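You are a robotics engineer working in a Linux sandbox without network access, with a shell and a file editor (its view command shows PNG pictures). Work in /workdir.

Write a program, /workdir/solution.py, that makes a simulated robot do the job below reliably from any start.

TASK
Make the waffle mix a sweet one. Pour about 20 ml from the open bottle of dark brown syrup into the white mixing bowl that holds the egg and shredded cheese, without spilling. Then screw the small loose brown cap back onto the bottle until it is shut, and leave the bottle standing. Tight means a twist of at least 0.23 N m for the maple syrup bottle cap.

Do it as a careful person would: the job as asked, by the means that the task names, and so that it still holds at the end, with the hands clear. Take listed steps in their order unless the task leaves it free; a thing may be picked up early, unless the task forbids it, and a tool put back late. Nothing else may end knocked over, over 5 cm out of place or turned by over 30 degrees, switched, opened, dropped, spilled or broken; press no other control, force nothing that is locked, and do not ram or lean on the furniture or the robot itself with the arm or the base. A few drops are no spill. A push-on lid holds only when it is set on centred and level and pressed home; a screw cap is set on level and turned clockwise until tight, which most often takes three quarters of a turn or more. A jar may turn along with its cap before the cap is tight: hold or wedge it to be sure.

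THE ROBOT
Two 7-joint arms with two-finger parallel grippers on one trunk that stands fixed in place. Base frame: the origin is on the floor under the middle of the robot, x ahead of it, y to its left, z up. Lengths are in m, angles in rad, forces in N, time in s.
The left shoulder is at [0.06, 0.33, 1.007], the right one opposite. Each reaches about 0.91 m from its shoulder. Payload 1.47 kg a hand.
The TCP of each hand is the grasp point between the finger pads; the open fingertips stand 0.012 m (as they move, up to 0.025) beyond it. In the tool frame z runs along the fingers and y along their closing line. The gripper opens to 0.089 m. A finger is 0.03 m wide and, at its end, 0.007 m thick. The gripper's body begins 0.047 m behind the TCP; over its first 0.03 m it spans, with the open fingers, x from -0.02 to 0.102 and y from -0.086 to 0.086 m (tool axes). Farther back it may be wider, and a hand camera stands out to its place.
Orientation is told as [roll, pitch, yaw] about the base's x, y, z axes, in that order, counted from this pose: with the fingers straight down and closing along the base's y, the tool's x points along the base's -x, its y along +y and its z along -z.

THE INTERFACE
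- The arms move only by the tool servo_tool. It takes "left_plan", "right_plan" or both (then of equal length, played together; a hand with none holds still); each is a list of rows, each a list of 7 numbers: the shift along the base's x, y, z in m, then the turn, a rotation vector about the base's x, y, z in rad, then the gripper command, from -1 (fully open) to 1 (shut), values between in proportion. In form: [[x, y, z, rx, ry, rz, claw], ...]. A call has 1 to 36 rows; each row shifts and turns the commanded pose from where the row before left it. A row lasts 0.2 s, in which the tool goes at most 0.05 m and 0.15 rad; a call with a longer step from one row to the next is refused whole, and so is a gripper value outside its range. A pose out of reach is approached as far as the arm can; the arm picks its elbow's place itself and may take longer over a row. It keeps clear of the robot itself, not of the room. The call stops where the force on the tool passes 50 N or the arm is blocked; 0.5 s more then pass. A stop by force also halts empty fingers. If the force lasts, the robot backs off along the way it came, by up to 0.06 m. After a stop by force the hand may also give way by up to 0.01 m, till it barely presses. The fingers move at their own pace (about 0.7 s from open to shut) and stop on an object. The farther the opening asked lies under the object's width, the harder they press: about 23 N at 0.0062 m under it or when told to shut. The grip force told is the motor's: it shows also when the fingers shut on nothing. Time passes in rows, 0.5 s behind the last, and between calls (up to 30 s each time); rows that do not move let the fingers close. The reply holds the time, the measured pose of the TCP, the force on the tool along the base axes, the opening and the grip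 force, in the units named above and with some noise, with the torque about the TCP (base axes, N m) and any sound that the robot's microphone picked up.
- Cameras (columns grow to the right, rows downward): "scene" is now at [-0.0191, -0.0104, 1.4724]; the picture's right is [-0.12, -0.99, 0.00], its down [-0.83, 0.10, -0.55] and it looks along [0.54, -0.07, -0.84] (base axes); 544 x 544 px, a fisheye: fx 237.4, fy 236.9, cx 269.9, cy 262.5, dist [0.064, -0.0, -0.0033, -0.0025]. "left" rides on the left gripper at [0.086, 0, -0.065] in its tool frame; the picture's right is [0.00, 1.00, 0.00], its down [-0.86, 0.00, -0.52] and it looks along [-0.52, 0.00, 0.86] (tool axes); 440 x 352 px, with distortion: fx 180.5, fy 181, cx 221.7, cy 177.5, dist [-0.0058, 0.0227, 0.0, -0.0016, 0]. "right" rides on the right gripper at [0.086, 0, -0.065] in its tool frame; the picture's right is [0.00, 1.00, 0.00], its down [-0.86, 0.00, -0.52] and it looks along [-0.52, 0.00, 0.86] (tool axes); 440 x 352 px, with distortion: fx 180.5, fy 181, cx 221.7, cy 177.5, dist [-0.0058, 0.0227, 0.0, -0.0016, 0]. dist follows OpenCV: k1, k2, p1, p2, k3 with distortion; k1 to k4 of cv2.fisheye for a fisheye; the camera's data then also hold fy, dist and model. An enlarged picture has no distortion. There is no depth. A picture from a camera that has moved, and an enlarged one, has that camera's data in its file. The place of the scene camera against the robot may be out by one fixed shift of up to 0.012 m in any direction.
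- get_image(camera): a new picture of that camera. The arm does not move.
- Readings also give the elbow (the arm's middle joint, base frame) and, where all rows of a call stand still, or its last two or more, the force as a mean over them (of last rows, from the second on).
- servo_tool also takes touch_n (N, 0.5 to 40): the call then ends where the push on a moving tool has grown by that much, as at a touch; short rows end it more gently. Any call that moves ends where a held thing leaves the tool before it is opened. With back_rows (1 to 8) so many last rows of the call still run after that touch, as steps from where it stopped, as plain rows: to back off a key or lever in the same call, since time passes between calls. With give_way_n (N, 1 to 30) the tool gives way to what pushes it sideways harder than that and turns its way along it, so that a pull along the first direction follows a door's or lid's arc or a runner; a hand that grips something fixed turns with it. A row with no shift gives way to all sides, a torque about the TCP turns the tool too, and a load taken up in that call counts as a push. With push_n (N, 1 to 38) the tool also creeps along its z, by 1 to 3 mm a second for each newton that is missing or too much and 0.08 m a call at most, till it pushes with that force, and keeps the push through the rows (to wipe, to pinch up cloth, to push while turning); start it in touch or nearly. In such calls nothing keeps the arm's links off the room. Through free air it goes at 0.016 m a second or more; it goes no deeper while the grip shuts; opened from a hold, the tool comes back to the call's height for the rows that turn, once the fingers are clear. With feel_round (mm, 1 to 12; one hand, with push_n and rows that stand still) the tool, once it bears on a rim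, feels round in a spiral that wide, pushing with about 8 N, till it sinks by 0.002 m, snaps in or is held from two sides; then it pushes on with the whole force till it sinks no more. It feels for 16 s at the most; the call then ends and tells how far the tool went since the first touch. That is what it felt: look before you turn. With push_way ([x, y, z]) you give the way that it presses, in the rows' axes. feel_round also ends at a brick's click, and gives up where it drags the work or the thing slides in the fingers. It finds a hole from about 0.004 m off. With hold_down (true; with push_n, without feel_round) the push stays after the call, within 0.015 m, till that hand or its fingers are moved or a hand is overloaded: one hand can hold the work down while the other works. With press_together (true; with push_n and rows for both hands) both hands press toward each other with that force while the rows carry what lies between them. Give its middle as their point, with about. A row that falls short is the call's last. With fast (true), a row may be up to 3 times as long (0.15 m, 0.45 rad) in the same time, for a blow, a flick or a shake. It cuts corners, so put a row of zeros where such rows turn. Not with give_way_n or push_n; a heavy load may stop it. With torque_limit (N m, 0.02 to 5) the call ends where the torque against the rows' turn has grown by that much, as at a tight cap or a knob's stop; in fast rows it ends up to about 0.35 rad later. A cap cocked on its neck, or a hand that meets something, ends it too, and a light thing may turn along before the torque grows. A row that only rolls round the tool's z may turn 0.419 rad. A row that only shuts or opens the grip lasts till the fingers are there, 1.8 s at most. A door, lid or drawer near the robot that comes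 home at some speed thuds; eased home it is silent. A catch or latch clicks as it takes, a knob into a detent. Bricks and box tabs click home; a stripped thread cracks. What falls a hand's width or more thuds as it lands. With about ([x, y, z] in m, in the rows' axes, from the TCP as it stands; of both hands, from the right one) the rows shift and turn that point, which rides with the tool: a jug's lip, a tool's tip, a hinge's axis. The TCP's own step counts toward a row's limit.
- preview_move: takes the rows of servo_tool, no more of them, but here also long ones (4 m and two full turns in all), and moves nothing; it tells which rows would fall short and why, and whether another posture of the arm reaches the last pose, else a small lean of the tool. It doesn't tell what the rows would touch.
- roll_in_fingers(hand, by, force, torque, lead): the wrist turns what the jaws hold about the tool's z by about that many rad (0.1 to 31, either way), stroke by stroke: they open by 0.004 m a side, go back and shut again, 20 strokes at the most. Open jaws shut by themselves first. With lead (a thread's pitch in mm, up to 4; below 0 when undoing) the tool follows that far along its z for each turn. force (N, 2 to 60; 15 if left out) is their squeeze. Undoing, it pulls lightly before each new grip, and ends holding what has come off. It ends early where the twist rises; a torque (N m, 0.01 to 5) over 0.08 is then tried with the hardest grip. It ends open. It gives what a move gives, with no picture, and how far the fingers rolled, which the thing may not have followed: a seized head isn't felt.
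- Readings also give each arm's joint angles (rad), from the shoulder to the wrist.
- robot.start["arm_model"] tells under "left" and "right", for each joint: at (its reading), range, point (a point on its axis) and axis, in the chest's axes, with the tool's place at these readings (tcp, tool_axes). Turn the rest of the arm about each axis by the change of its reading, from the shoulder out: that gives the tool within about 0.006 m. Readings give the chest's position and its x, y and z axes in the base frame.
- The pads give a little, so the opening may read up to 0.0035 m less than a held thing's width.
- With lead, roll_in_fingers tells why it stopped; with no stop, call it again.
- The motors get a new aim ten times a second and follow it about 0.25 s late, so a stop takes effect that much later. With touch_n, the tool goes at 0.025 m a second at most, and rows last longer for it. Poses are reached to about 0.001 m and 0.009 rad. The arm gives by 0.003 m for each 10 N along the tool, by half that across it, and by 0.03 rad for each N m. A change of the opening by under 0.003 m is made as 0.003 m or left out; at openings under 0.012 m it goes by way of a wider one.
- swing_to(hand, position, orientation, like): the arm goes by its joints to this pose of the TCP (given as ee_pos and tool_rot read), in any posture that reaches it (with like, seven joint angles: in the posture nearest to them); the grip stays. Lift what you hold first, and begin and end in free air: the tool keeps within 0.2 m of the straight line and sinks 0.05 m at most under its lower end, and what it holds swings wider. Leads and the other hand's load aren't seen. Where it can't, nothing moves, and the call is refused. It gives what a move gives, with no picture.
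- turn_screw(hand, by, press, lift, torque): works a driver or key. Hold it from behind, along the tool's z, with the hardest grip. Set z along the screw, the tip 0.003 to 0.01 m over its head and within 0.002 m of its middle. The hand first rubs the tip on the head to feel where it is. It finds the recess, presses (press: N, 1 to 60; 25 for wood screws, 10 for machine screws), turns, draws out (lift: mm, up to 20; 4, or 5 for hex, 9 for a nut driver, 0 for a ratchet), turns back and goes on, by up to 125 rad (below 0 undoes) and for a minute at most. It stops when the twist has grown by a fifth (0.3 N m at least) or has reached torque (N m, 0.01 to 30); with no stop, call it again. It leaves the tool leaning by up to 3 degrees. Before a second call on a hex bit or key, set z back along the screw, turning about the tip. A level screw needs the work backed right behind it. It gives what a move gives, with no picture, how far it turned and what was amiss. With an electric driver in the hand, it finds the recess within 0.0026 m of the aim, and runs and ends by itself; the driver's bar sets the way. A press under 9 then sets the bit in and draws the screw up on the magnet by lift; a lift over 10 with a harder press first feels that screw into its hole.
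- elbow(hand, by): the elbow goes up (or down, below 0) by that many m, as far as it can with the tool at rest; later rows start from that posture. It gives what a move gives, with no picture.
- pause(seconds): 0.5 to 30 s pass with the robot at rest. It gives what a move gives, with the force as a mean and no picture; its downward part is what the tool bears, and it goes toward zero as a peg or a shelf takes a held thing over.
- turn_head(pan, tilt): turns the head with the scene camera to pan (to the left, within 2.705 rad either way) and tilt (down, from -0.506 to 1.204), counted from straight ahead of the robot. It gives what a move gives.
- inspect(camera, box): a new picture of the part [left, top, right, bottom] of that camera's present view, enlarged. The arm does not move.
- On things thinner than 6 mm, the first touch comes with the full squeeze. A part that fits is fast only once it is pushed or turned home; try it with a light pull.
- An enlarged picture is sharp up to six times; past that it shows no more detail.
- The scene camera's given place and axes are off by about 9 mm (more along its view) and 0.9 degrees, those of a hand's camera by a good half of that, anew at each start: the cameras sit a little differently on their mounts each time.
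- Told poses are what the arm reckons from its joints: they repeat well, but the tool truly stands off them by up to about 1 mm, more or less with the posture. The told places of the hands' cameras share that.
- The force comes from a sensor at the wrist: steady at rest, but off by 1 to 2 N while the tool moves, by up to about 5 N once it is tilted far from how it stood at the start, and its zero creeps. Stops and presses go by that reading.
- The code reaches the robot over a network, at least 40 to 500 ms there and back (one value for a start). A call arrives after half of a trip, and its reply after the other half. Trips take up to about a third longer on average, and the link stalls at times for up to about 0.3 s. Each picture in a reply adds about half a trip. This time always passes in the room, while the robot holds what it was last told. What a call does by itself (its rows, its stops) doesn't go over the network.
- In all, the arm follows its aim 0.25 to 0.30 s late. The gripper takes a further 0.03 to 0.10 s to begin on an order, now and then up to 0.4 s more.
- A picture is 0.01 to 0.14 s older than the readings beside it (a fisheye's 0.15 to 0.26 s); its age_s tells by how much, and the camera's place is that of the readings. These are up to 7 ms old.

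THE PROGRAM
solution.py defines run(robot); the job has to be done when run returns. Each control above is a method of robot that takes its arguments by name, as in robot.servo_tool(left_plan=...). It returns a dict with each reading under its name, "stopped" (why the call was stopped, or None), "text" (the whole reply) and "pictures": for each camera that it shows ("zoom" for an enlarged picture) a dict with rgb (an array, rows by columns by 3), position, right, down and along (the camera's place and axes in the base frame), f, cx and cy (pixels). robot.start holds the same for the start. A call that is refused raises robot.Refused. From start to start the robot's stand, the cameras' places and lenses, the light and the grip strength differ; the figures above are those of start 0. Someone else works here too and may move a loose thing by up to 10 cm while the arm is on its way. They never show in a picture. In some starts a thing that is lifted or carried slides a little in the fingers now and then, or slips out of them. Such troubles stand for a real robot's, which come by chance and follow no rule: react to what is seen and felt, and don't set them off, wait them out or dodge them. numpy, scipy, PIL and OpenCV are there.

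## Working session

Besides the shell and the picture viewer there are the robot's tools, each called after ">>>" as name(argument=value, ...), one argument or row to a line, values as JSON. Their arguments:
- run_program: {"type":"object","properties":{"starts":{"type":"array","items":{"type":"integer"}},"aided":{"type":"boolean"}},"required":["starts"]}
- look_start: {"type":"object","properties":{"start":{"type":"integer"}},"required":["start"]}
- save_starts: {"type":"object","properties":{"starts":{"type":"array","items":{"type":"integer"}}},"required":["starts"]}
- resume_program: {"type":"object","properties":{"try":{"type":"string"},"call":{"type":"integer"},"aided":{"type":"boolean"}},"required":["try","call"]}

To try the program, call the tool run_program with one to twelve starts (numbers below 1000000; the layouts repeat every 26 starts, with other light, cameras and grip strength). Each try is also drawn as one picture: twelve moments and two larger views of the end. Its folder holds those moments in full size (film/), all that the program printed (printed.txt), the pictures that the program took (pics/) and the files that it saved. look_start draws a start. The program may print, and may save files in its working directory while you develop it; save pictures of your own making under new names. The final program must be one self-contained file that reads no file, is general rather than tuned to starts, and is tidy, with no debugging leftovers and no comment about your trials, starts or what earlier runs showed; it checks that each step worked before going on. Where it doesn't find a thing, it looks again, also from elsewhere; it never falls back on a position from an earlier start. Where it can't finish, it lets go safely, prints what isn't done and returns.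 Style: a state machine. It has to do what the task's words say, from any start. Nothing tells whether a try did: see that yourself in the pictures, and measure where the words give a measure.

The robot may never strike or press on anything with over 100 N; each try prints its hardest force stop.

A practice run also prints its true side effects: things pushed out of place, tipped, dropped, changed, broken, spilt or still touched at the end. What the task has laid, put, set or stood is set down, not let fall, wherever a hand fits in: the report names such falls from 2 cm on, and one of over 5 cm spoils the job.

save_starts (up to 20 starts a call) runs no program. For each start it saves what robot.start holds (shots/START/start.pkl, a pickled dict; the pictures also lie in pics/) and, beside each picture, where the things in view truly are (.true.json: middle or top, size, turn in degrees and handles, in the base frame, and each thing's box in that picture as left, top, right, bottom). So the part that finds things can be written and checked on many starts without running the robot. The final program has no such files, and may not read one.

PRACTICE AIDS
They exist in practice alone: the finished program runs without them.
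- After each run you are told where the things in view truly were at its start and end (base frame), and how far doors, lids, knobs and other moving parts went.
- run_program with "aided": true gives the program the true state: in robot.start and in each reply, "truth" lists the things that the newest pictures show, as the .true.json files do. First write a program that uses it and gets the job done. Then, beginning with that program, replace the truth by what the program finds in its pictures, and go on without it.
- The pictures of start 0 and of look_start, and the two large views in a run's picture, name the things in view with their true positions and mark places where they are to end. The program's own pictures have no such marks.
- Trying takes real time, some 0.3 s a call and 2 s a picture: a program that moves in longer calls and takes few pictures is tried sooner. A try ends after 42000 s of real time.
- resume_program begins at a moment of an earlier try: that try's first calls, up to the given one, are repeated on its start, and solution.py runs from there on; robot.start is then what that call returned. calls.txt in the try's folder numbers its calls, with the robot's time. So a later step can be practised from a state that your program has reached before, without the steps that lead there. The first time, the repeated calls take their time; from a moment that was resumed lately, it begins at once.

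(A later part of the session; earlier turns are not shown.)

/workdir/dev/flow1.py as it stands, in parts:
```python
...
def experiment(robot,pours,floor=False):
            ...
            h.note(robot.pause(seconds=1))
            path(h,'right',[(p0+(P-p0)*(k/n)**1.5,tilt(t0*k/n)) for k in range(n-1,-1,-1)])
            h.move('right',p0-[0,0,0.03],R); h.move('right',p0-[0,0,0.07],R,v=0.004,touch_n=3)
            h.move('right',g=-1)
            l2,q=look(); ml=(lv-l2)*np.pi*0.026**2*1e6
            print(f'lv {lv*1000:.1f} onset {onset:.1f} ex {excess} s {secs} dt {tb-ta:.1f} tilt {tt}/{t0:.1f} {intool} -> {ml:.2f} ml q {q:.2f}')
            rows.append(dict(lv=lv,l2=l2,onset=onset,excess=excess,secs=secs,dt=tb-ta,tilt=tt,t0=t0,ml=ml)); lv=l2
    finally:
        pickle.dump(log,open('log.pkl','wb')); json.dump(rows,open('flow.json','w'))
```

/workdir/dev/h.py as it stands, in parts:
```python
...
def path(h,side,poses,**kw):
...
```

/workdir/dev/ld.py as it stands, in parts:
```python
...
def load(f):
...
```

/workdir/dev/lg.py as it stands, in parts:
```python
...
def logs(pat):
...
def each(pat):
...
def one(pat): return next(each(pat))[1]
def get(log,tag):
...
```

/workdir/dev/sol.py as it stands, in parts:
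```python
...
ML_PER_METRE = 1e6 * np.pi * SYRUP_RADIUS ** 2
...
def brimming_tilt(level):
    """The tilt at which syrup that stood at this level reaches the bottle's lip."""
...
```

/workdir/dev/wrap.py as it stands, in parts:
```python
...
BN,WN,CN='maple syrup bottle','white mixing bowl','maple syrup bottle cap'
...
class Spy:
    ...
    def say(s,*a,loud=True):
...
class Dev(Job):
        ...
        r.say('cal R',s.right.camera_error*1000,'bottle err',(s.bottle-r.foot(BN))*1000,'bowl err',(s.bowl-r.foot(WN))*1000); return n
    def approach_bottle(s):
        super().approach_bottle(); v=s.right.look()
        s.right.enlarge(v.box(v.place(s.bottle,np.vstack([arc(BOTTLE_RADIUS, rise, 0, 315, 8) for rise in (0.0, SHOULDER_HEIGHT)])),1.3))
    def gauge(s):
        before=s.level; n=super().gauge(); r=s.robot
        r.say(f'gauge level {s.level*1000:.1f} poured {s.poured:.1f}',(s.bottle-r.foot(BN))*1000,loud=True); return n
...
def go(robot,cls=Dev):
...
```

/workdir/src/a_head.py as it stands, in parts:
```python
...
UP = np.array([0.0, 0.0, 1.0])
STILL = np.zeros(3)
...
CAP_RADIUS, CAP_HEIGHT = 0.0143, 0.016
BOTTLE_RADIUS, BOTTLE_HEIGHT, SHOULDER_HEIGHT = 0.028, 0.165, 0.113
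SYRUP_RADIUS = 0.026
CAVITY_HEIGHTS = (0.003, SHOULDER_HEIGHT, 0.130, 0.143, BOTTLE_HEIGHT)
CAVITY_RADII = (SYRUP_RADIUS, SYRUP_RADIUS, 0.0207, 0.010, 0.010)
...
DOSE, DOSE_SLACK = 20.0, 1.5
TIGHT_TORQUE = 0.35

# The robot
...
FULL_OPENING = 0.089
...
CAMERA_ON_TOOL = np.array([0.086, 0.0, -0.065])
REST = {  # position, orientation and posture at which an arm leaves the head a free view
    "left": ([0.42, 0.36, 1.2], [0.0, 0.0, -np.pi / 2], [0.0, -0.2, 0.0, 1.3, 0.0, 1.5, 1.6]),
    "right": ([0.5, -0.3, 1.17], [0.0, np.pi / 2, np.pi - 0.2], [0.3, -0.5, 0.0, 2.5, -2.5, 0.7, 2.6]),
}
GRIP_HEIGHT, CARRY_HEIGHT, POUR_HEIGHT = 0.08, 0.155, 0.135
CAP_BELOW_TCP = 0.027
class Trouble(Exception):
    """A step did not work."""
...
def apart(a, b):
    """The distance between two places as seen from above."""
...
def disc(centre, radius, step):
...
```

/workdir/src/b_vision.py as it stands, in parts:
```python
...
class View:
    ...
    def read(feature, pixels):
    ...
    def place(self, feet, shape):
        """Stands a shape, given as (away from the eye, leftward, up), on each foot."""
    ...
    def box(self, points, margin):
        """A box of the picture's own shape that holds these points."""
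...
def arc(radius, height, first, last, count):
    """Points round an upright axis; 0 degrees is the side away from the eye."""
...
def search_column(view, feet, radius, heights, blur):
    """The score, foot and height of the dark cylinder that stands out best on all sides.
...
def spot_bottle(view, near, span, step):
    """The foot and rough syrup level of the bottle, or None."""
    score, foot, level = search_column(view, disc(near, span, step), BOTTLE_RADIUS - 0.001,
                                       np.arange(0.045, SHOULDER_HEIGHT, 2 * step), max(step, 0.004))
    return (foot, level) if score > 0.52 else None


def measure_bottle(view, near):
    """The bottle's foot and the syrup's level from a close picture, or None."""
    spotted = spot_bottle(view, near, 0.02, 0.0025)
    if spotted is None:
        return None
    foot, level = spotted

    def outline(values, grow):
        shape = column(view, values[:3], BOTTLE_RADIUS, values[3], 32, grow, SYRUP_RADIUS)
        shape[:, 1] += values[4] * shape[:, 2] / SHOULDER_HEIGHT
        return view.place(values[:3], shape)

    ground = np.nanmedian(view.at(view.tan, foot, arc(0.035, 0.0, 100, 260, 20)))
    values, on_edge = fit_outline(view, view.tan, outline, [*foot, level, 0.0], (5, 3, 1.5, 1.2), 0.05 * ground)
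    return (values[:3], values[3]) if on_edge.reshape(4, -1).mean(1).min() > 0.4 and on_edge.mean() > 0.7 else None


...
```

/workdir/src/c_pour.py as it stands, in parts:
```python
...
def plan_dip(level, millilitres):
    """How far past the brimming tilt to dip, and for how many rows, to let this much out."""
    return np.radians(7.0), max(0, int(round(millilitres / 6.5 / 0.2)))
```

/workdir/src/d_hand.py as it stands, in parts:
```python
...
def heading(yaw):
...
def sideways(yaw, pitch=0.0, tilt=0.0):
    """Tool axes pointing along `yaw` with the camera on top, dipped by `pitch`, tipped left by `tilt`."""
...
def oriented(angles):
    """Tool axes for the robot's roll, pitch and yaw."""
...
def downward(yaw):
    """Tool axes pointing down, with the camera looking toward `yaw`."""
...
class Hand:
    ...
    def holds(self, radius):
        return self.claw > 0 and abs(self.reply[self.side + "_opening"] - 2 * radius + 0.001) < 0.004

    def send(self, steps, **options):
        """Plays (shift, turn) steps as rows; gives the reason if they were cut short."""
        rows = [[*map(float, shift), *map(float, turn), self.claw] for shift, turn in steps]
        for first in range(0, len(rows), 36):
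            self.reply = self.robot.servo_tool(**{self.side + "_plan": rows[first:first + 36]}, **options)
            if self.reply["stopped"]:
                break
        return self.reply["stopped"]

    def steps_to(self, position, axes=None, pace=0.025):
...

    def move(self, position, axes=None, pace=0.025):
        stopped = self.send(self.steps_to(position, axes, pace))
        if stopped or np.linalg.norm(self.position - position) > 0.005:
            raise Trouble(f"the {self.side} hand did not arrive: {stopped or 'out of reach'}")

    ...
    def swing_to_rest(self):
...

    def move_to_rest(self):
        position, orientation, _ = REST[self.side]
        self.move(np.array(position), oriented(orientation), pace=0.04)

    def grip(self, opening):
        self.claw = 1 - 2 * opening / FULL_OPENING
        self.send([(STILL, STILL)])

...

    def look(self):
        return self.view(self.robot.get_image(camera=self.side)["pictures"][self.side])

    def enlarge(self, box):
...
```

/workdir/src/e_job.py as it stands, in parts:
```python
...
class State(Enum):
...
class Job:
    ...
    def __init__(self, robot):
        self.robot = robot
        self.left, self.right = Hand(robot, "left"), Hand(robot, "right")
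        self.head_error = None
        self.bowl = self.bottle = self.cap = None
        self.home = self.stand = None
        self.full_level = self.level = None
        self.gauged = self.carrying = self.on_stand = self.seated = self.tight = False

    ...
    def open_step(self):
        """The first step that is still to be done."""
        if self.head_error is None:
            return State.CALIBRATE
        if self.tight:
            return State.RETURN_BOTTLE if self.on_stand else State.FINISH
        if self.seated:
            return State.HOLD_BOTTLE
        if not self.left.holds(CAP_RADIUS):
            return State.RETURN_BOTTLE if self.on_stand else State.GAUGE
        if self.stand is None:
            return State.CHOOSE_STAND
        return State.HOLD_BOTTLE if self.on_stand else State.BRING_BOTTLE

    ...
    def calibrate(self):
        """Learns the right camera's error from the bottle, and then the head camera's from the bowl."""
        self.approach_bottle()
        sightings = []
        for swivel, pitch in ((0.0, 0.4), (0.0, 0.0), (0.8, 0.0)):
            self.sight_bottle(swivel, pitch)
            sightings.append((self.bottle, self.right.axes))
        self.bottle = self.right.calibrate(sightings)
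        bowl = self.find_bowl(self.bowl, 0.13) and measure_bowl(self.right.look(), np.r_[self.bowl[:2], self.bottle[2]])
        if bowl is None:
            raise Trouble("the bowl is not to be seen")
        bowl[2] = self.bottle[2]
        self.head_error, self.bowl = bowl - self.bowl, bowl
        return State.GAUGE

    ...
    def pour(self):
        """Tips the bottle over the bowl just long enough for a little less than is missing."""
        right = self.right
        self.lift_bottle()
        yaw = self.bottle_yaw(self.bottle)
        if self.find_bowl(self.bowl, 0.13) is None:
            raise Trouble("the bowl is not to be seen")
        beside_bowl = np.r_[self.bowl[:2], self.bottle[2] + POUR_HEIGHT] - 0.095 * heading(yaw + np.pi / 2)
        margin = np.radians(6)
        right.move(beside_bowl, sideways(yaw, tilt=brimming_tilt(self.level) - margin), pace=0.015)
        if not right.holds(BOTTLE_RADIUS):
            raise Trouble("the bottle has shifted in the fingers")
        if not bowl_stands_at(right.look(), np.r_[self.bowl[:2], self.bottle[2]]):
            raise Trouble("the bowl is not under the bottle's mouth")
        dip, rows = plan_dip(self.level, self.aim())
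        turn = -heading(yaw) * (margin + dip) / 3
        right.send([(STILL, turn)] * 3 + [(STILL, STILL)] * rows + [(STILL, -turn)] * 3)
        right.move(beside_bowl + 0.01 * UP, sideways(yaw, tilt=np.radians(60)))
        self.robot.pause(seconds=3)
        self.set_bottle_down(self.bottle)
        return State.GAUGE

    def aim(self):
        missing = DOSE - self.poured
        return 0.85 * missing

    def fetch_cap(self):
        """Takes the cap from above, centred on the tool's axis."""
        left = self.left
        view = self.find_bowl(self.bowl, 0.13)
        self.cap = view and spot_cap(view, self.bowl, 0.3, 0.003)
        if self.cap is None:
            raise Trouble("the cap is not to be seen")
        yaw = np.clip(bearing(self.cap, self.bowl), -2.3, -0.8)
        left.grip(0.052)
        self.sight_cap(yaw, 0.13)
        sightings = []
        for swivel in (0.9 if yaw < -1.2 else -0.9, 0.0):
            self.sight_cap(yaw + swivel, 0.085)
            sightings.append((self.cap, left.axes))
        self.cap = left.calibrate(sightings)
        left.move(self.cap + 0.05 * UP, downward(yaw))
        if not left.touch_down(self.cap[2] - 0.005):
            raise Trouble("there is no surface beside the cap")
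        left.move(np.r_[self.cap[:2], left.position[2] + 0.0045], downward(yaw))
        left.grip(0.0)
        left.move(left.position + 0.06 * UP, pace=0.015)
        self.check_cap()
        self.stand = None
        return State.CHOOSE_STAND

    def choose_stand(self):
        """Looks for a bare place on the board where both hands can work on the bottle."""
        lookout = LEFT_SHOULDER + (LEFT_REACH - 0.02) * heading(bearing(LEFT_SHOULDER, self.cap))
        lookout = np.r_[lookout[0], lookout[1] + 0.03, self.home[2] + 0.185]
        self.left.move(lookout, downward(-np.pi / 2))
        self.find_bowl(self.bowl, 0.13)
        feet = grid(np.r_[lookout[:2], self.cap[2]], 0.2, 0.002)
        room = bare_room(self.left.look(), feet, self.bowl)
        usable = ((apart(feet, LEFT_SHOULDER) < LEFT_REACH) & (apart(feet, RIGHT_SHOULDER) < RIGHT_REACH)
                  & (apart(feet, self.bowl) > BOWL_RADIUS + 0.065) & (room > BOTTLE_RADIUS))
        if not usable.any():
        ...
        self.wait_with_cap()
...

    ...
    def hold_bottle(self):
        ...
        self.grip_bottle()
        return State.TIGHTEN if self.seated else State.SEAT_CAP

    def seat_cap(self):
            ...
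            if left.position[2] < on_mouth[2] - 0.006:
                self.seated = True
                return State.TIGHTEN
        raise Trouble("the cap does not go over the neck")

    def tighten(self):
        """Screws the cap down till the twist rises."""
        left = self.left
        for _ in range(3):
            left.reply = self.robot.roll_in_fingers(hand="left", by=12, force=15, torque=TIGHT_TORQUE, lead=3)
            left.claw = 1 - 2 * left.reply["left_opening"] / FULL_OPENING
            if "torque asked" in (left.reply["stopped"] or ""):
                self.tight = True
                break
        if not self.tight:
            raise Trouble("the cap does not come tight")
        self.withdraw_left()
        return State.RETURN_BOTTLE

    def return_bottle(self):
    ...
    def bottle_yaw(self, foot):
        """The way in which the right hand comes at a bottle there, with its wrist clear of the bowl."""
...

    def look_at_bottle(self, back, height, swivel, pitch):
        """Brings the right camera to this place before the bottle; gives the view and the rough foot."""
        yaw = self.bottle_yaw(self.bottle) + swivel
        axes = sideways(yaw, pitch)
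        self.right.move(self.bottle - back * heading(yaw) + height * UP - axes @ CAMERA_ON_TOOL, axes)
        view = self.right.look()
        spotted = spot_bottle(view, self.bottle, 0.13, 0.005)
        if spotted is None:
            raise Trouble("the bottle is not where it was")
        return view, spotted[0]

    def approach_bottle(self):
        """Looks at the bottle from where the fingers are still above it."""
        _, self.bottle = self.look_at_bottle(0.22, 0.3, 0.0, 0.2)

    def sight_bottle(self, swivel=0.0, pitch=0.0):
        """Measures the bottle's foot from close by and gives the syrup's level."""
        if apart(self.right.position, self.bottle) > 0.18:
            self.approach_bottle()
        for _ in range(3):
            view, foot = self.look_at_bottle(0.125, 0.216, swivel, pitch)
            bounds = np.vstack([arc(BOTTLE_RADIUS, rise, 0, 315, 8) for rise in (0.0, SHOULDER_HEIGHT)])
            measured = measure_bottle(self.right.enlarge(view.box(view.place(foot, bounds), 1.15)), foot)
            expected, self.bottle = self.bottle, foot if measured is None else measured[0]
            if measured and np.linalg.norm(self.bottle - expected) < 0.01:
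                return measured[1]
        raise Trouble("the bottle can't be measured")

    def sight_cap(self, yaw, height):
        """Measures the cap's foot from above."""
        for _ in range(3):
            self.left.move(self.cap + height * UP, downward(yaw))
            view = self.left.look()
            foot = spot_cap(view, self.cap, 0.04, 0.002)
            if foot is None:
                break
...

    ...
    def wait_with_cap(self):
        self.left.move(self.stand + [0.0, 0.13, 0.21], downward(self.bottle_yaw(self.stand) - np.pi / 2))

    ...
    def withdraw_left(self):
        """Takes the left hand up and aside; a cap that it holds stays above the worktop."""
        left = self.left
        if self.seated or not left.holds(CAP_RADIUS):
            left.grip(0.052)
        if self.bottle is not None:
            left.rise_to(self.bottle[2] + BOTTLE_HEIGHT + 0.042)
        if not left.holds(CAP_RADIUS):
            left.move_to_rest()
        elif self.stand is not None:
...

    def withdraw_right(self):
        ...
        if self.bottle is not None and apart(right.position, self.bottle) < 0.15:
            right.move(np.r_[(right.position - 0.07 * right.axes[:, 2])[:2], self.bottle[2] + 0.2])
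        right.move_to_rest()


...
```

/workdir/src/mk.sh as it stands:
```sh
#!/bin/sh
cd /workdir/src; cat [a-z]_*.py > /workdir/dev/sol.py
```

View /tmp/m.png

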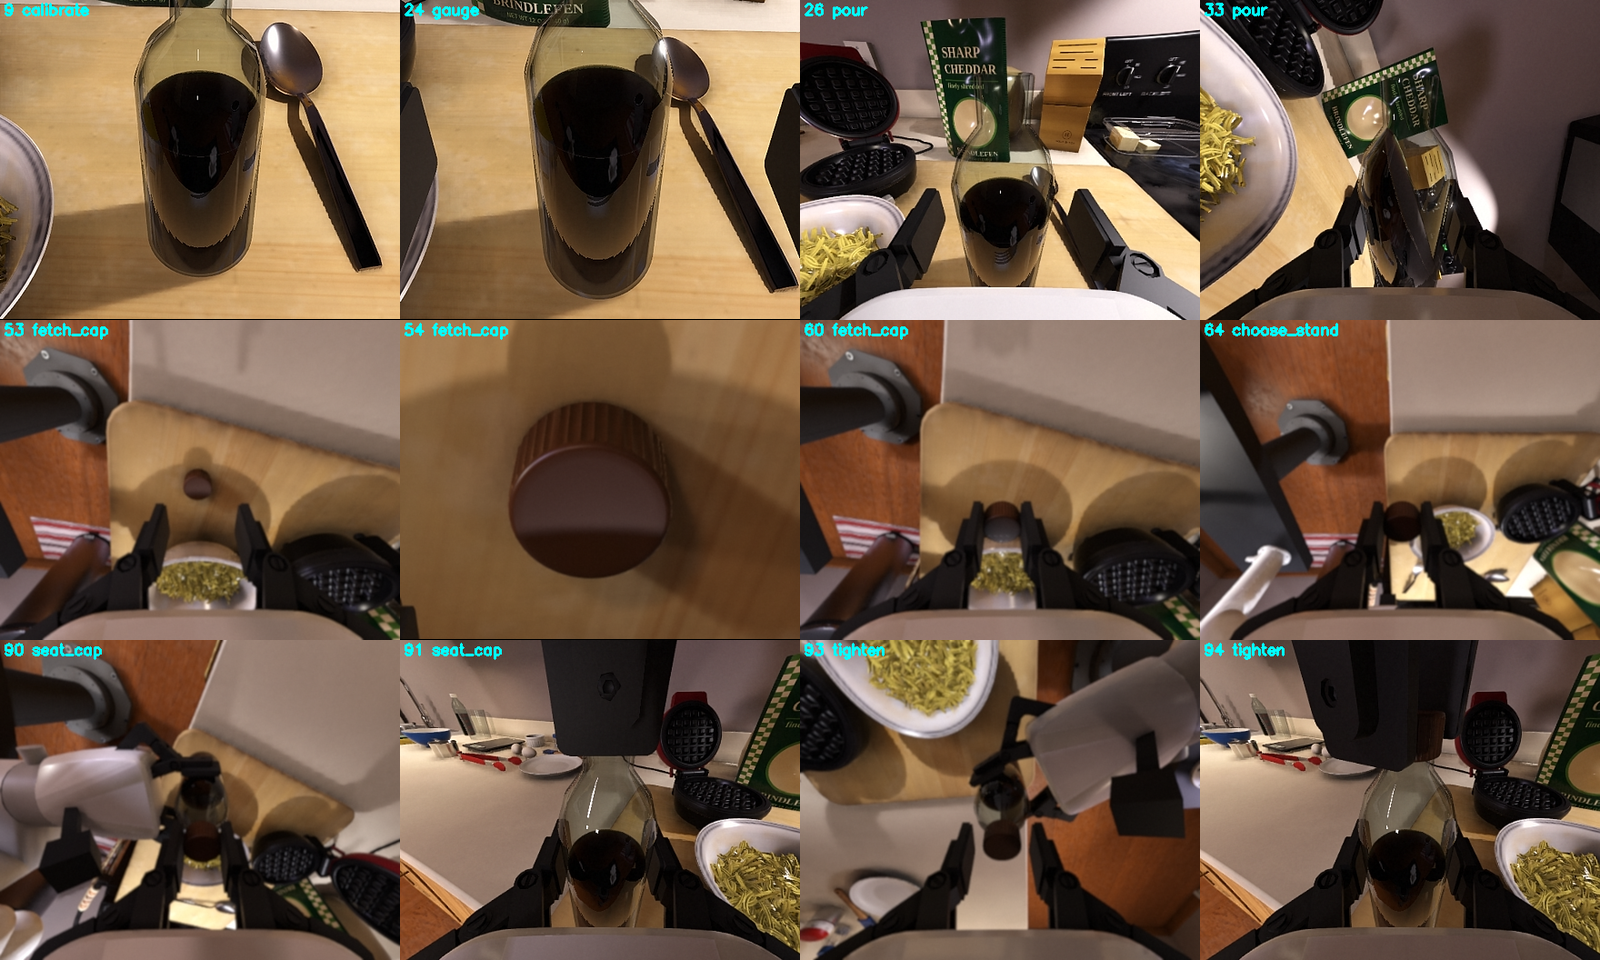

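```bash
cd /workdir/src && python - <<'E'
import re
def sub(f,a,b):
    s=open(f).read(); assert s.count(a)==1,(f,a,s.count(a)); open(f,'w').write(s.replace(a,b))
sub('a_head.py','SYRUP_RADIUS = 0.026\n','SYRUP_RADIUS, GLASS_FLOOR = 0.026, 0.005\n')
sub('a_head.py','GRIP_HEIGHT, CARRY_HEIGHT, POUR_HEIGHT = 0.08, 0.155, 0.135','GRIP_HEIGHT, CARRY_HEIGHT, POUR_HEIGHT = 0.085, 0.16, 0.14')
sub('a_head.py','TIGHT_TORQUE = 0.35\n','POUR_ROWS = 10\nTIGHT_TORQUE, THREAD_PITCH_MM, LEAST_TURN = 0.35, 3.0, 2.5\n')
sub('b_vision.py','''    return (values[:3], values[3]) if on_edge.reshape(4, -1).mean(1).min() > 0.4 and on_edge.mean() > 0.7 else None
''','''    if on_edge.reshape(4, -1).mean(1).min() < 0.4 or on_edge.mean() < 0.7:
        return None
    return values[:3] - GLASS_FLOOR * UP, values[3] + GLASS_FLOOR
''')
sub('b_vision.py','''    """The foot and rough syrup level of the bottle, or None."""
    score, foot, level = search_column(view, disc(near, span, step), BOTTLE_RADIUS - 0.001,
                                       np.arange(0.045, SHOULDER_HEIGHT, 2 * step), max(step, 0.004))
    return (foot, level) if score > 0.52 else None
''','''    """The rough foot and height of the dark column of syrup, or None."""
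    score, foot, height = search_column(view, disc(near, span, step), BOTTLE_RADIUS - 0.001,
                                        np.arange(0.045, SHOULDER_HEIGHT, 2 * step), max(step, 0.004))
    return (foot, height) if score > 0.52 else None
''')
sub('b_vision.py','''    foot, level = spotted

    def outline''','''    foot, height = spotted

    def outline''')
sub('b_vision.py','''[*foot, level, 0.0], (5, 3, 1.5, 1.2), 0.05 * ground)''','''[*foot, height, 0.0], (5, 3, 1.5, 1.2), 0.05 * ground)''')
sub('c_pour.py','''    """How far past the brimming tilt to dip, and for how many rows, to let this much out."""
    return np.radians(7.0), max(0, int(round(millilitres / 6.5 / 0.2)))
''','''    """How far past the brimming tilt to dip to let this much out."""
    return np.radians(7.0)
''')
sub('d_hand.py','''    def move(self, position, axes=None, pace=0.025):
        stopped = self.send(self.steps_to(position, axes, pace))
        if stopped or np.linalg.norm(self.position - position) > 0.005:
''','''    def move(self, position, axes=None, pace=0.025, slack=0.005):
        stopped = self.send(self.steps_to(position, axes, pace))
        if stopped or np.linalg.norm(self.position - position) > slack:
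''')
sub('d_hand.py','''    def move_to_rest(self):
        position, orientation, _ = REST[self.side]
        self.move(np.array(position), oriented(orientation), pace=0.04)
''','''    def retire(self):
        """Goes straight to the resting place, and turns only there, in free air."""
        self.move(np.array(REST[self.side][0]), pace=0.04, slack=0.1)
        self.swing_to_rest()
''')
sub('d_hand.py','''    def look(self):''','''    def screw(self, turn, **options):
        """Turns the cap in the fingers along its thread; gives the reason if it ended early."""
        self.reply = self.robot.roll_in_fingers(hand=self.side, by=turn, lead=np.sign(turn) * THREAD_PITCH_MM, **options)
        return self.reply["stopped"] or ""

    def look(self):''')
f='e_job.py'
sub(f,'self.gauged = self.carrying = self.on_stand = self.seated = self.tight = False','self.carrying = self.on_stand = self.tight = False')
sub(f,'''        if self.seated:
            return State.HOLD_BOTTLE
''','')
sub(f,'''        self.approach_bottle()
        sightings = []''','''        sightings = []''')
sub(f,'''        dip, rows = plan_dip(self.level, self.aim())
        turn = -heading(yaw) * (margin + dip) / 3
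        right.send([(STILL, turn)] * 3 + [(STILL, STILL)] * rows + [(STILL, -turn)] * 3)
''','''        turn = -heading(yaw) * (margin + plan_dip(self.level, DOSE - self.poured)) / 3
        right.send([(STILL, turn)] * 3 + [(STILL, STILL)] * POUR_ROWS + [(STILL, -turn)] * 3)
''')
sub(f,'''    def aim(self):
        missing = DOSE - self.poured
        return 0.85 * missing

''','')
sub(f,'self.sight_cap(yaw, 0.13)','self.sight_cap(yaw, 0.115)')
sub(f,'self.left.move(self.cap + height * UP, downward(yaw))','self.left.move(self.cap + height * UP, downward(yaw), slack=0.05)')
sub(f,'self.home[2] + 0.185]\n        self.left.move(lookout, downward(-np.pi / 2))','self.home[2] + 0.19]\n        self.left.move(lookout, downward(-np.pi / 2), slack=0.05)')
sub(f,'return State.TIGHTEN if self.seated else State.SEAT_CAP','return State.SEAT_CAP')
sub(f,'''                self.seated = True
''','')
sub(f,'''        """Screws the cap down till the twist rises."""
        left = self.left
        for _ in range(3):
            left.reply = self.robot.roll_in_fingers(hand="left", by=12, force=15, torque=TIGHT_TORQUE, lead=3)
            left.claw = 1 - 2 * left.reply["left_opening"] / FULL_OPENING
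            if "torque asked" in (left.reply["stopped"] or ""):
                self.tight = True
                break
        if not self.tight:
            raise Trouble("the cap does not come tight")
        self.withdraw_left()
        return State.RETURN_BOTTLE
''','''        """Screws the cap down till the twist rises; one that jams early or spins freely is taken off again."""
        left, turned = self.left, 0.0
        for _ in range(2):
            twisted = "torque asked" in left.screw(10.0, torque=TIGHT_TORQUE)
            turned += left.reply["fingers rolled"]
            if twisted:
                break
        if not twisted or turned < LEAST_TURN:
            left.screw(-turned - np.pi)
            raise Trouble("the cap did not run down its thread")
        self.tight = True
        self.withdraw_left()
        return State.RETURN_BOTTLE
''')
a=open(f).read()
i=a.index('    def look_at_bottle('); j=a.index('    def sight_cap(')
a=a[:i]+'''    def look_at_bottle(self, back, height, swivel, pitch):
        """Updates the bottle's foot with the right camera at this place; gives the level, or None."""
        yaw = self.bottle_yaw(self.bottle) + swivel
        axes = sideways(yaw, pitch)
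        self.right.move(self.bottle - back * heading(yaw) + height * UP - axes @ CAMERA_ON_TOOL, axes, slack=0.02)
        view = self.right.look()
        spotted = spot_bottle(view, self.bottle + GLASS_FLOOR * UP, 0.13, 0.005)
        if spotted is None:
            raise Trouble("the bottle is not where it was")
        foot = spotted[0]
        bounds = np.vstack([arc(BOTTLE_RADIUS, rise, 0, 315, 8) for rise in (0.0, SHOULDER_HEIGHT)])
        view = self.right.enlarge(view.box(view.place(foot, bounds), 1.15))
        for farther in (0.0, -0.12, 0.12):
            measured = measure_bottle(view, foot + farther * (foot - view.eye))
            if measured:
                self.bottle, level = measured
                return level
        self.bottle = foot - GLASS_FLOOR * UP
        return None

    def sight_bottle(self, swivel=0.0, pitch=0.0):
        """Measures the bottle's foot from close by and gives the syrup's level.

        A hand that comes from afar first looks from where its fingers are still above the bottle.
        """
        if apart(self.right.position, self.bottle) > 0.18:
            self.look_at_bottle(0.22, 0.305, 0.0, 0.2)
        for _ in range(3):
            expected = self.bottle
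            level = self.look_at_bottle(0.125, 0.221, swivel, pitch)
            if level and np.linalg.norm(self.bottle - expected) < 0.01:
                return level
        raise Trouble("the bottle can't be measured")

'''+a[j:]
open(f,'w').write(a)
sub(f,'''        if self.seated or not left.holds(CAP_RADIUS):
            left.grip(0.052)''','''        if not left.holds(CAP_RADIUS):
            left.grip(0.052)''')
sub(f,'BOTTLE_HEIGHT + 0.042)','BOTTLE_HEIGHT + 0.047)')
sub(f,'            left.move_to_rest()','            left.retire()')
sub(f,'''self.bottle[2] + 0.2])
        right.move_to_rest()''','''self.bottle[2] + 0.205])
        right.retire()''')
sub(f,'self.stand + [0.0, 0.13, 0.21]','self.stand + [0.0, 0.13, 0.215]')
sub('d_hand.py','''        return self.claw > 0 and abs(self.reply[self.side + "_opening"] - 2 * radius + 0.001) < 0.004
''','''        squeezing = self.reply[self.side + "_finger_force"] > 3
        return squeezing and abs(self.reply[self.side + "_opening"] - 2 * radius + 0.001) < 0.004
''')
sub('d_hand.py','''**options)
        return self.reply["stopped"] or ""
''','''**options)
        self.claw = 1.0 if self.holds(CAP_RADIUS) else 1 - 2 * self.reply[self.side + "_opening"] / FULL_OPENING
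        return self.reply["stopped"] or ""
''')
E
./mk.sh; cd ../dev; python - <<'E'
from lg import *
log=one('015_start15')
for e in log:
    r=e['read']
    if e['n'] in (27,28,39,58,59,83,89,92,95): print(e['n'],e['tag'],[r.get(k) for k in('left_opening','left_finger_force','right_opening','right_finger_force')])
print([e for e in log if e['n']==92][0]['read']['text'])
E
```

```text
27 pour [0.0888, 0.1, 0.054, 27.8]
28 pour [0.0888, 0.0, 0.054, 27.3]
39 pour [0.0888, 0.2, 0.0884, 0.0]
58 fetch_cap [0.0284, 27.9, 0.0884, 0.0]
59 fetch_cap [0.0284, 27.5, 0.0884, 0.1]
83 hold_bottle [None, None, None, None]
89 seat_cap [0.0284, 28.2, 0.054, 27.8]
92 tighten [0.0432, 0.0, 0.054, 27.6]
95 tighten [0.052, 0.1, 0.054, 27.8]
time_s: 147.4
left_ee_pos: [0.6423, 0.2119, 1.1131]
left_tool_rot: [0.002, 0.004, 1.489]
left_force: [0.0, 0.3, 0.2]
left_mean force: [0.15, 0.41, 0.16]
left_ft_torque: [-0.04, 0.0, 0.02]
left_opening: 0.0432
left_finger_force: 0.0
left_joint angles: [-0.131, 0.571, 0.609, 0.909, -0.314, 1.738, -1.309]
left_elbow: [0.2572, 0.326, 1.23]
right_ee_pos: [0.6396, 0.2099, 1.0209]
right_tool_rot: [2.801, 1.571, 0.11]
right_force: [0.4, -1.2, 0.0]
right_mean force: [0.36, -1.31, 0.08]
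right_ft_torque: [-0.02, -0.01, 0.06]
right_opening: 0.054
right_finger_force: 27.6
right_joint angles: [-0.049, 1.216, 1.325, 1.602, -2.934, 1.033, 1.854]
right_elbow: [0.3411, -0.2931, 1.0969]
chest position: [0.0, -0.0001, 1.007]
chest axes: [[1.0, 0.0, 0.0], [0.0, 1.0, 0.0], [0.0, 0.0, 1.0]]
head pan, tilt: [0.002, 0.621]
fingers rolled: 4.433
strokes: 3
stopped: the twist at the wrist rose to the torque asked for
```

```bash
cd /workdir/dev && python - <<'E'
s=open('wrap.py').read()
i=s.index('    def approach_bottle(s):'); j=s.index('    def gauge(s):')
s=s[:i]+s[j:]
open('wrap.py','w').write(s)
E
cat > dose.py <<'E'
from wrap import *
class Dose(Job):
    rows=None
    def gauge(s):
        r=s.robot; before=s.level
        super().gauge()
        if s.rows is None:
            s.rows=[]; s.rng=np.random.default_rng(int(s.level*1e7)); s.dip=None
            s.todo=[s.rng.uniform(6.5,8.5),s.rng.uniform(1,3),s.rng.uniform(2.5,5),s.rng.uniform(0,2),s.rng.uniform(5,9)]
            r.say('err',(s.bottle-r.foot(BN))*1000)
        elif s.dip is not None:
            s.rows.append([before,s.level,s.dip]); json.dump(s.rows,open('flow.json','w')); s.dip=None
        if not s.todo or s.level<0.052:
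            r.say(' '.join(f'[{a*1000:.1f} {d:.1f} {(a-b)*ML_PER_METRE:.1f}]' for a,b,d in s.rows))
            return State.FINISH
        def plan(level,ml):
            s.dip=s.todo.pop(0); return np.radians(s.dip)
        sol.plan_dip=plan
        return State.POUR
    def report(s): pass
E
cat > ../solution.py <<'E'
import sys; sys.path.insert(0,'/workdir/dev')
from dose import *
def run(robot): go(robot,Dose)
E
```

```text
(no output)
```

>>> run_program(
  starts=[13,16,17,18,19,20],
  aided=true,
)

```text
start 13: the program ran to its end; ended at 215 s after 120 calls; force stops 0; side effects: none; picture: runs/016_start13/film.png
truly, at the start (base frame, m): maple syrup bottle middle [0.7, -0.13, 1.016], turned -90.0 degrees; white mixing bowl middle [0.665, 0.019, 0.961], turned -90.0 degrees; maple syrup bottle cap middle [0.63, 0.15, 0.942], turned -90.0 degrees
truly, at the end (base frame, m): maple syrup bottle middle [0.702, -0.122, 1.016], turned -83.0 degrees; white mixing bowl middle [0.665, 0.019, 0.961], turned -90.0 degrees; steel fork middle [0.602, -0.203, 0.942], turned 74.0 degrees; steel spoon middle [0.773, -0.199, 0.942], turned 12.0 degrees; maple syrup bottle cap middle [0.63, 0.15, 0.942], turned -90.0 degrees; wooden chopping board middle [0.721, -0.066, 0.924], turned -90.0 degrees; steel frying pan middle [0.711, -0.637, 0.965], turned -78.0 degrees
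truly, parts that move: fourth counter drawer slides from 0 (shut) to 380 (open) mm: 0 at the start, 0 to 0 on the way, 0 at the end; waffle maker lid turns from 0 (shut) to 114 (open) degrees: 114 at the start, 114 to 114 on the way, 114 at the end; waffle maker switch slides from 0 (shut) to 12 (open) mm: 0 at the start, 0 to 0 on the way, 0 at the end
err [-0.8  1.8 -0.4]
[95.7 7.9 16.9] [87.8 1.6 -0.2] [87.9 4.0 0.6] [87.6 1.5 -0.1] [87.6 6.4 10.0]

start 16: the program ran to its end; ended at 268 s after 191 calls; force stops 0; side effects: none; picture: runs/016_start16/film.png
truly, at the start (base frame, m): maple syrup bottle middle [0.7, -0.13, 1.016], turned -90.0 degrees; white mixing bowl middle [0.665, 0.019, 0.961], turned -90.0 degrees; steel fork middle [0.602, -0.203, 0.942], turned 74.0 degrees
truly, at the end (base frame, m): maple syrup bottle middle [0.708, -0.129, 1.016], turned -76.0 degrees; white mixing bowl middle [0.665, 0.019, 0.961], turned -90.0 degrees; steel fork middle [0.602, -0.203, 0.942], turned 74.0 degrees; steel spoon middle [0.773, -0.199, 0.942], turned 12.0 degrees; maple syrup bottle cap middle [0.63, 0.15, 0.942], turned -90.0 degrees; wooden chopping board middle [0.721, -0.066, 0.924], turned -90.0 degrees; steel frying pan middle [0.711, -0.637, 0.965], turned -78.0 degrees
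truly, parts that move: fourth counter drawer slides from 0 (shut) to 380 (open) mm: 0 at the start, 0 to 0 on the way, 0 at the end; waffle maker lid turns from 0 (shut) to 114 (open) degrees: 114 at the start, 114 to 114 on the way, 114 at the end; waffle maker switch slides from 0 (shut) to 12 (open) mm: 0 at the start, 0 to 0 on the way, 0 at the end
err [-0.4  0.6 -0.1]
POUR: the bottle is not in its place between the fingers
POUR: the right hand did not arrive: stopped in row 5 (right hand): the held thing left the tool; the commanded pose is now the measured one
POUR: the right hand did not arrive: stopped in row 5 (right hand): the held thing left the tool; the commanded pose is now the measured one
[95.2 8.2 19.6] [85.9 2.9 0.2] [85.8 5.0 1.9] [84.8 0.6 0.1] [84.9 6.7 11.5]

start 17: the program ran to its end; ended at 180 s after 120 calls; force stops 0; side effects: none; picture: runs/016_start17/film.png
truly, at the start (base frame, m): maple syrup bottle middle [0.75, -0.13, 1.016], turned -90.0 degrees; white mixing bowl middle [0.715, 0.019, 0.961], turned -90.0 degrees; steel fork middle [0.652, -0.203, 0.942], turned 74.0 degrees
truly, at the end (base frame, m): maple syrup bottle middle [0.751, -0.126, 1.016], turned -78.0 degrees; white mixing bowl middle [0.715, 0.019, 0.961], turned -90.0 degrees; steel fork middle [0.652, -0.203, 0.942], turned 74.0 degrees; maple syrup bottle cap middle [0.68, 0.15, 0.942], turned -90.0 degrees; steel spoon middle [0.823, -0.199, 0.942], turned 12.0 degrees; wooden chopping board middle [0.771, -0.066, 0.924], turned -90.0 degrees; steel frying pan middle [0.761, -0.637, 0.965], turned -78.0 degrees
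truly, parts that move: fourth counter drawer slides from 0 (shut) to 380 (open) mm: 0 at the start, 0 to 0 on the way, 0 at the end; waffle maker lid turns from 0 (shut) to 114 (open) degrees: 114 at the start, 114 to 114 on the way, 114 at the end; waffle maker switch slides from 0 (shut) to 12 (open) mm: 0 at the start, 0 to 0 on the way, 0 at the end
err [-0.   0.  -1.8]
[93.1 6.5 11.0] [87.9 2.4 -0.0] [87.9 3.6 0.9] [87.5 1.6 -0.2] [87.6 7.3 13.4]

start 18: the program ran to its end; ended at 197 s after 117 calls; force stops 0; side effects: none; picture: runs/016_start18/film.png
truly, at the start (base frame, m): maple syrup bottle middle [0.75, -0.08, 1.016], turned -90.0 degrees; white mixing bowl middle [0.715, 0.069, 0.961], turned -90.0 degrees; steel fork middle [0.652, -0.153, 0.942], turned 74.0 degrees
truly, at the end (base frame, m): maple syrup bottle middle [0.753, -0.073, 1.016], turned -100.0 degrees; white mixing bowl middle [0.715, 0.069, 0.961], turned -90.0 degrees; steel fork middle [0.652, -0.153, 0.942], turned 74.0 degrees; maple syrup bottle cap middle [0.68, 0.2, 0.942], turned -90.0 degrees; steel frying pan middle [0.761, -0.587, 0.965], turned -78.0 degrees; steel spoon middle [0.823, -0.149, 0.942], turned 12.0 degrees
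truly, parts that move: fourth counter drawer slides from 0 (shut) to 380 (open) mm: 0 at the start, 0 to 0 on the way, 0 at the end; waffle maker lid turns from 0 (shut) to 114 (open) degrees: 114 at the start, 114 to 114 on the way, 114 at the end; waffle maker switch slides from 0 (shut) to 12 (open) mm: 0 at the start, 0 to 0 on the way, 0 at the end
err [-0.9  0.6 -0.8]
[73.2 7.0 11.6] [67.7 2.5 -0.1] [67.7 2.8 -0.2] [67.8 0.6 0.2] [67.7 6.1 6.3]
FINISH: it found no way there; nothing moved

start 19: the program ran to its end; ended at 184 s after 120 calls; force stops 0; side effects: none; picture: runs/016_start19/film.png
truly, at the start (base frame, m): maple syrup bottle middle [0.7, -0.13, 1.016], turned -90.0 degrees; white mixing bowl middle [0.665, 0.019, 0.961], turned -90.0 degrees
truly, at the end (base frame, m): maple syrup bottle middle [0.7, -0.135, 1.016], turned -92.0 degrees; white mixing bowl middle [0.665, 0.019, 0.961], turned -90.0 degrees; steel fork middle [0.602, -0.203, 0.942], turned 74.0 degrees; steel spoon middle [0.773, -0.199, 0.942], turned 12.0 degrees; maple syrup bottle cap middle [0.63, 0.15, 0.942], turned -90.0 degrees; wooden chopping board middle [0.721, -0.066, 0.924], turned -90.0 degrees; steel frying pan middle [0.711, -0.637, 0.965], turned -78.0 degrees
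truly, parts that move: fourth counter drawer slides from 0 (shut) to 380 (open) mm: 0 at the start, 0 to 0 on the way, 0 at the end; waffle maker lid turns from 0 (shut) to 114 (open) degrees: 114 at the start, 114 to 114 on the way, 114 at the end; waffle maker switch slides from 0 (shut) to 12 (open) mm: 0 at the start, 0 to 0 on the way, 0 at the end
err [ 1.1 -1.5 -0.9]
[82.8 8.4 20.5] [73.1 2.3 0.0] [73.1 3.8 0.1] [73.1 1.4 -0.1] [73.1 5.1 1.5]

start 20: the program ran to its end; ended at 187 s after 120 calls; force stops 0; side effects: none; picture: runs/016_start20/film.png
truly, at the start (base frame, m): maple syrup bottle middle [0.75, -0.13, 1.016], turned -90.0 degrees; white mixing bowl middle [0.715, 0.019, 0.961], turned -90.0 degrees
truly, at the end (base frame, m): maple syrup bottle middle [0.749, -0.13, 1.016], turned -93.0 degrees; white mixing bowl middle [0.715, 0.019, 0.961], turned -90.0 degrees; steel fork middle [0.652, -0.203, 0.942], turned 74.0 degrees; maple syrup bottle cap middle [0.68, 0.15, 0.942], turned -90.0 degrees; steel spoon middle [0.823, -0.199, 0.942], turned 12.0 degrees; wooden chopping board middle [0.771, -0.066, 0.924], turned -90.0 degrees; steel frying pan middle [0.761, -0.637, 0.965], turned -78.0 degrees
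truly, parts that move: fourth counter drawer slides from 0 (shut) to 380 (open) mm: 0 at the start, 0 to 0 on the way, 0 at the end; waffle maker lid turns from 0 (shut) to 114 (open) degrees: 114 at the start, 114 to 114 on the way, 114 at the end; waffle maker switch slides from 0 (shut) to 12 (open) mm: 0 at the start, 0 to 0 on the way, 0 at the end
err [-0.   0.3 -3.2]
[81.1 6.5 10.2] [76.3 2.6 0.0] [76.3 3.7 0.3] [76.2 0.4 -0.1] [76.2 8.1 14.9]
```

```bash
cd /workdir/dev && python - <<'E'
from sol import *; from lg import *
import json
np.set_printoptions(precision=2,suppress=True,linewidth=200)
log=one('015_start15')
for e in log:
    r=e['read']
    if e['n'] in (1,46,49,52,61,65,85,92,97,98): print(e['n'],e['tag'],r['left_tool_rot'],r['left_joint angles'])
import pickle
st=pickle.load(open('/workdir/shots/0/start.pkl','rb'))
am=st['arm_model']
for side in am:
    a=am[side]; print(side, type(a), [j['range'] for j in (a['joints'] if 'joints' in a else a)] )
log=one('016_start18')
for e in log[-5:]:
    r=e['read']; print(e['n'],e['call'],list(e['kw'])[:2],r.get('right_ee_pos'),r.get('right_tool_rot'),r.get('right_joint angles'),r.get('left_ee_pos'))
for k,log in each('016*'):
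    rows=json.load(open(f'/workdir/runs/{k}/flow.json')); i=0; prev=None
    for e in log:
        if e['call']=='servo_tool':
            if len(e['kw'].get('right_plan',[]))==16 and e['tag']=='pour' and abs(e['kw']['right_plan'][0][0])+abs(e['kw']['right_plan'][0][1])==0:
                def tilt(r):
                    A=oriented(r['right_tool_rot']); return np.degrees(np.arccos(A[2,0])),np.degrees(np.arcsin(A[2,2]))
                a,b,d=rows[i]; i+=1
                t0=np.degrees(brimming_tilt(a))-6
                print(k[4:],f'lv {a*1000:.1f} dip {d:.2f} ml {(a-b)*ML_PER_METRE:.1f} t0 {t0:.1f}',np.array(tilt(prev['read']))-[t0,0],np.array(tilt(e['read']))-[t0,0],'dt',round(e['read']['time_s']-prev['read']['time_s'],1), e['truth'][BN]['tilt'])
            prev=e
E
```

```text
1 clear_view [0.0, -0.002, -1.574] [-0.267, -0.298, 0.138, 1.665, 0.044, 1.773, 1.442]
46 fetch_cap [0.0, -0.003, -1.314] [0.103, 0.735, 0.281, 0.698, -0.187, 1.724, 2.112]
49 fetch_cap [0.004, 0.004, -0.416] [0.14, 0.614, 0.129, 1.077, -0.079, 1.457, 2.979]
52 fetch_cap [0.0, 0.0, -1.315] [0.03, 0.639, 0.302, 1.052, -0.18, 1.475, 2.121]
61 choose_stand [-0.005, -0.004, -1.567] [-0.054, 0.405, 0.311, 1.065, -0.117, 1.693, 1.792]
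65 choose_stand [0.005, 0.0, -1.121] [-0.112, 0.527, 0.187, 0.789, -0.099, 1.827, 2.044]
85 seat_cap [0.004, 0.002, -1.122] [0.094, 0.501, 0.204, 0.911, -0.101, 1.737, 2.276]
92 tighten [0.002, 0.004, 1.489] [-0.131, 0.571, 0.609, 0.909, -0.314, 1.738, -1.309]
97 tighten [0.0, 0.0, -0.974] [-0.62, 1.346, 2.716, 1.41, -1.381, 2.719, -3.058]
98 recover [0.002, 0.002, -0.976] [-0.62, 1.344, 2.714, 1.408, -1.381, 2.719, -3.058]Traceback (most recent call last):
  File "<stdin>", line 12, in <module>
TypeError: string indices must be integers, not 'str'
```

```bash
cd /workdir/dev && cat > t12.py <<'E'
from sol import *; from lg import *
import json,sys
np.set_printoptions(precision=2,suppress=True,linewidth=200)
def table(pat,show=True):
  out=[]
  for k,log in each(pat):
    rows=json.load(open(f'/workdir/runs/{k}/flow.json')); i=0; prev=None
    for e in log:
        if e['call']=='servo_tool':
            pl=e['kw'].get('right_plan',[])
            if len(pl)>10 and e['tag']=='pour' and not np.any(np.array(pl)[:,:3]) and i<len(rows):
                def tilt(r):
                    A=oriented(r['right_tool_rot']); return np.degrees(np.arccos(A[2,0])),np.degrees(np.arcsin(A[2,2]))
                a,b,d=rows[i][:3]; i+=1
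                t0=np.degrees(brimming_tilt(a))
                out.append((a,d,(a-b)*ML_PER_METRE,*tilt(prev['read'])))
                if show: print(k[4:],f'lv {a*1000:.1f} dip {d:.2f} ml {(a-b)*ML_PER_METRE:.1f} t0 {t0:.1f}',np.array(tilt(prev['read']))-[t0,0],np.array(tilt(e['read']))-[t0,0],'dt',round(e['read']['time_s']-prev['read']['time_s'],1), e['truth'][BN]['tilt'])
            prev=e
  return np.array(out)
if __name__=='__main__': table(sys.argv[1])
E
python t12.py '016*' | awk '$7>1'; python - <<'E'
from lg import *
import pickle
st=pickle.load(open('/workdir/shots/0/start.pkl','rb'))
print(str(st['arm_model']['left'])[:1500])
log=one('016_start18')
for e in log[-5:]:
    r=e['read']; print(e['n'],e['call'],list(e['kw'])[:2],r.get('right_ee_pos'),r.get('right_tool_rot'),r.get('right_joint angles'),r.get('left_ee_pos'))
E
```

```text
start13 lv 95.7 dip 7.86 ml 16.9 t0 78.5 [-5.92  0.01] [-5.8   0.12] dt 4.5 73
start13 lv 87.6 dip 6.40 ml 10.0 t0 80.2 [-5.75 -0.21] [-5.98 -0.32] dt 4.4 74
start16 lv 95.2 dip 8.18 ml 19.6 t0 78.6 [-6.1 -0.1] [-5.93  0.18] dt 4.3 73
start16 lv 85.8 dip 5.00 ml 1.9 t0 80.5 [-6.1  -0.21] [-6.33  0.01] dt 4.1 74
start16 lv 84.9 dip 6.70 ml 11.5 t0 80.7 [-5.78 -0.21] [-5.89  0.07] dt 4.0 75
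start17 lv 93.1 dip 6.53 ml 11.0 t0 79.1 [-5.61 -0.1 ] [-6.07  0.01] dt 3.9 73
start17 lv 87.6 dip 7.30 ml 13.4 t0 80.2 [-6.39 -0.37] [-6.39 -0.21] dt 3.9 74
start18 lv 73.2 dip 7.05 ml 11.6 t0 82.9 [-6.1 -0.1] [-6.22  0.18] dt 4.3 77
start18 lv 67.7 dip 6.08 ml 6.3 t0 83.9 [-6.02 -0.27] [-6.25 -0.38] dt 4.4 78
start19 lv 82.8 dip 8.39 ml 20.5 t0 81.1 [-5.84  0.01] [-6.01  0.01] dt 4.0 75
start19 lv 73.1 dip 5.06 ml 1.5 t0 82.9 [-6.45 -0.21] [-6.23  0.12] dt 3.9 77
start20 lv 81.1 dip 6.52 ml 10.2 t0 81.4 [-5.92 -0.27] [-6.15 -0.27] dt 4.0 75
start20 lv 76.2 dip 8.14 ml 14.9 t0 82.4 [-6.16  0.01] [-6.22 -0.32] dt 4.0 76
{'at': [0.73932, -0.18762, 0.01449, 1.26589, 0.00314, 2.06472, -2.38552], 'range': [[-3.05433, 3.05433], [-2.02458, 2.05949], [-3.05433, 3.05433], [-0.05236, 3.15905], [-3.05433, 3.05433], [-1.65806, 3.10669], [-3.05433, 3.05433]], 'point': [[0.06, 0.33, 0.0], [0.06, 0.33, 0.0], [0.0196, 0.3668, 0.2879], [0.0572, 0.3315, 0.2976], [0.2502, 0.1496, 0.5279], [0.2502, 0.1496, 0.5279], [0.3054, 0.0976, 0.4307]], 'axis': [[0.0, 0.0, -1.0], [0.6737, 0.739, 0.0], [0.1378, -0.1256, -0.9825], [0.6842, 0.7293, 0.0027], [-0.6418, 0.6039, -0.4727], [0.6853, 0.7283, 0.0], [0.0011, -0.001, 1.0]], 'slides': [False, False, False, False, False, False, False], 'tcp': [0.3052, 0.0978, 0.2809], 'tool_axes': [[-1.0, -0.0011, 0.0011], [-0.0011, 1.0, 0.001], [-0.0011, 0.001, -1.0]]}
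112 get_image ['camera'] None None None None
113 inspect ['camera', 'box'] None None None None
114 servo_tool ['right_plan'] [0.6923, -0.0773, 1.0685] [2.167, 1.571, -0.918] [-0.749, 0.99, 1.515, 2.087, -2.77, 1.204, 1.911] [0.42, 0.36, 1.2001]
115 servo_tool ['right_plan'] [0.6222, -0.0814, 1.1385] [2.081, 1.571, -1.006] [-0.955, 0.922, 1.813, 2.267, -2.571, 1.265, 1.824] [0.42, 0.3599, 1.2001]
116 servo_tool ['right_plan'] [0.4988, -0.299, 1.1697] [1.957, 1.571, -1.126] [-1.927, 1.438, 2.211, 2.749, -2.405, 0.846, 1.429] [0.4199, 0.3599, 1.2]
```

```bash
cd /workdir/src && cat > /workdir/dev/ed.py <<'E'
def sub(f,a,b):
    f='/workdir/src/'+f
    s=open(f).read(); assert s.count(a)==1,(f,a,s.count(a)); open(f,'w').write(s.replace(a,b))
def between(f,a,b,new):
    f='/workdir/src/'+f
    s=open(f).read(); i=s.index(a); j=s.index(b,i); open(f,'w').write(s[:i]+new+s[j:])
E
cd ../dev && python - <<'E'
from ed import *
between('d_hand.py','    def retire(self):','    def grip(','''    def move_to_rest(self):
        position, orientation, _ = REST[self.side]
        self.move(np.array(position), oriented(orientation), pace=0.04, slack=0.1)

    def unwind(self):
        """Turns the wrist's last joint back to its resting angle."""
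        turn = self.reply[self.side + "_joint angles"][6] - REST[self.side][2][6]
        count = int(abs(turn) / 0.3) + 1
        self.send([(STILL, self.axes[:, 2] * turn / count)] * count)

''')
sub('e_job.py','left.retire()','left.move_to_rest()')
sub('e_job.py','right.retire()','right.move_to_rest()')
sub('e_job.py','''BOTTLE_HEIGHT + 0.047)
''','''BOTTLE_HEIGHT + 0.047)
            left.unwind()
''')
sub('a_head.py','POUR_ROWS = 10','POUR_ROWS = 3')
sub('e_job.py','margin = np.radians(6)','margin = np.radians(3)')
import pickle,numpy as np
a=np.array([[*pickle.load(open(f'/workdir/shots/{i}/start.pkl','rb'))[k]] for i in range(40) for k in ('left_joint angles','right_joint angles')]).reshape(40,14)
print(a.min(0).round(2),a.max(0).round(2))
s=open('dose.py').read()
s=s.replace("[s.rng.uniform(6.5,8.5),s.rng.uniform(1,3),s.rng.uniform(2.5,5),s.rng.uniform(0,2),s.rng.uniform(5,9)]","[s.rng.uniform(10,12.5),s.rng.uniform(4.5,7),s.rng.uniform(6,9),s.rng.uniform(9,12.5),s.rng.uniform(5,8)]")
open('dose.py','w').write(s)
E
../src/mk.sh
```

```text
[ 0.54 -0.42 -0.46  1.18 -0.16  1.8  -2.57 -0.99 -0.56 -0.54  1.23 -0.26
  1.8  -2.51] [ 1.18 -0.12  0.1   1.69  0.02  2.16 -2.36  1.34 -0.23  0.11  1.75  0.04
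  2.18  2.39]
```

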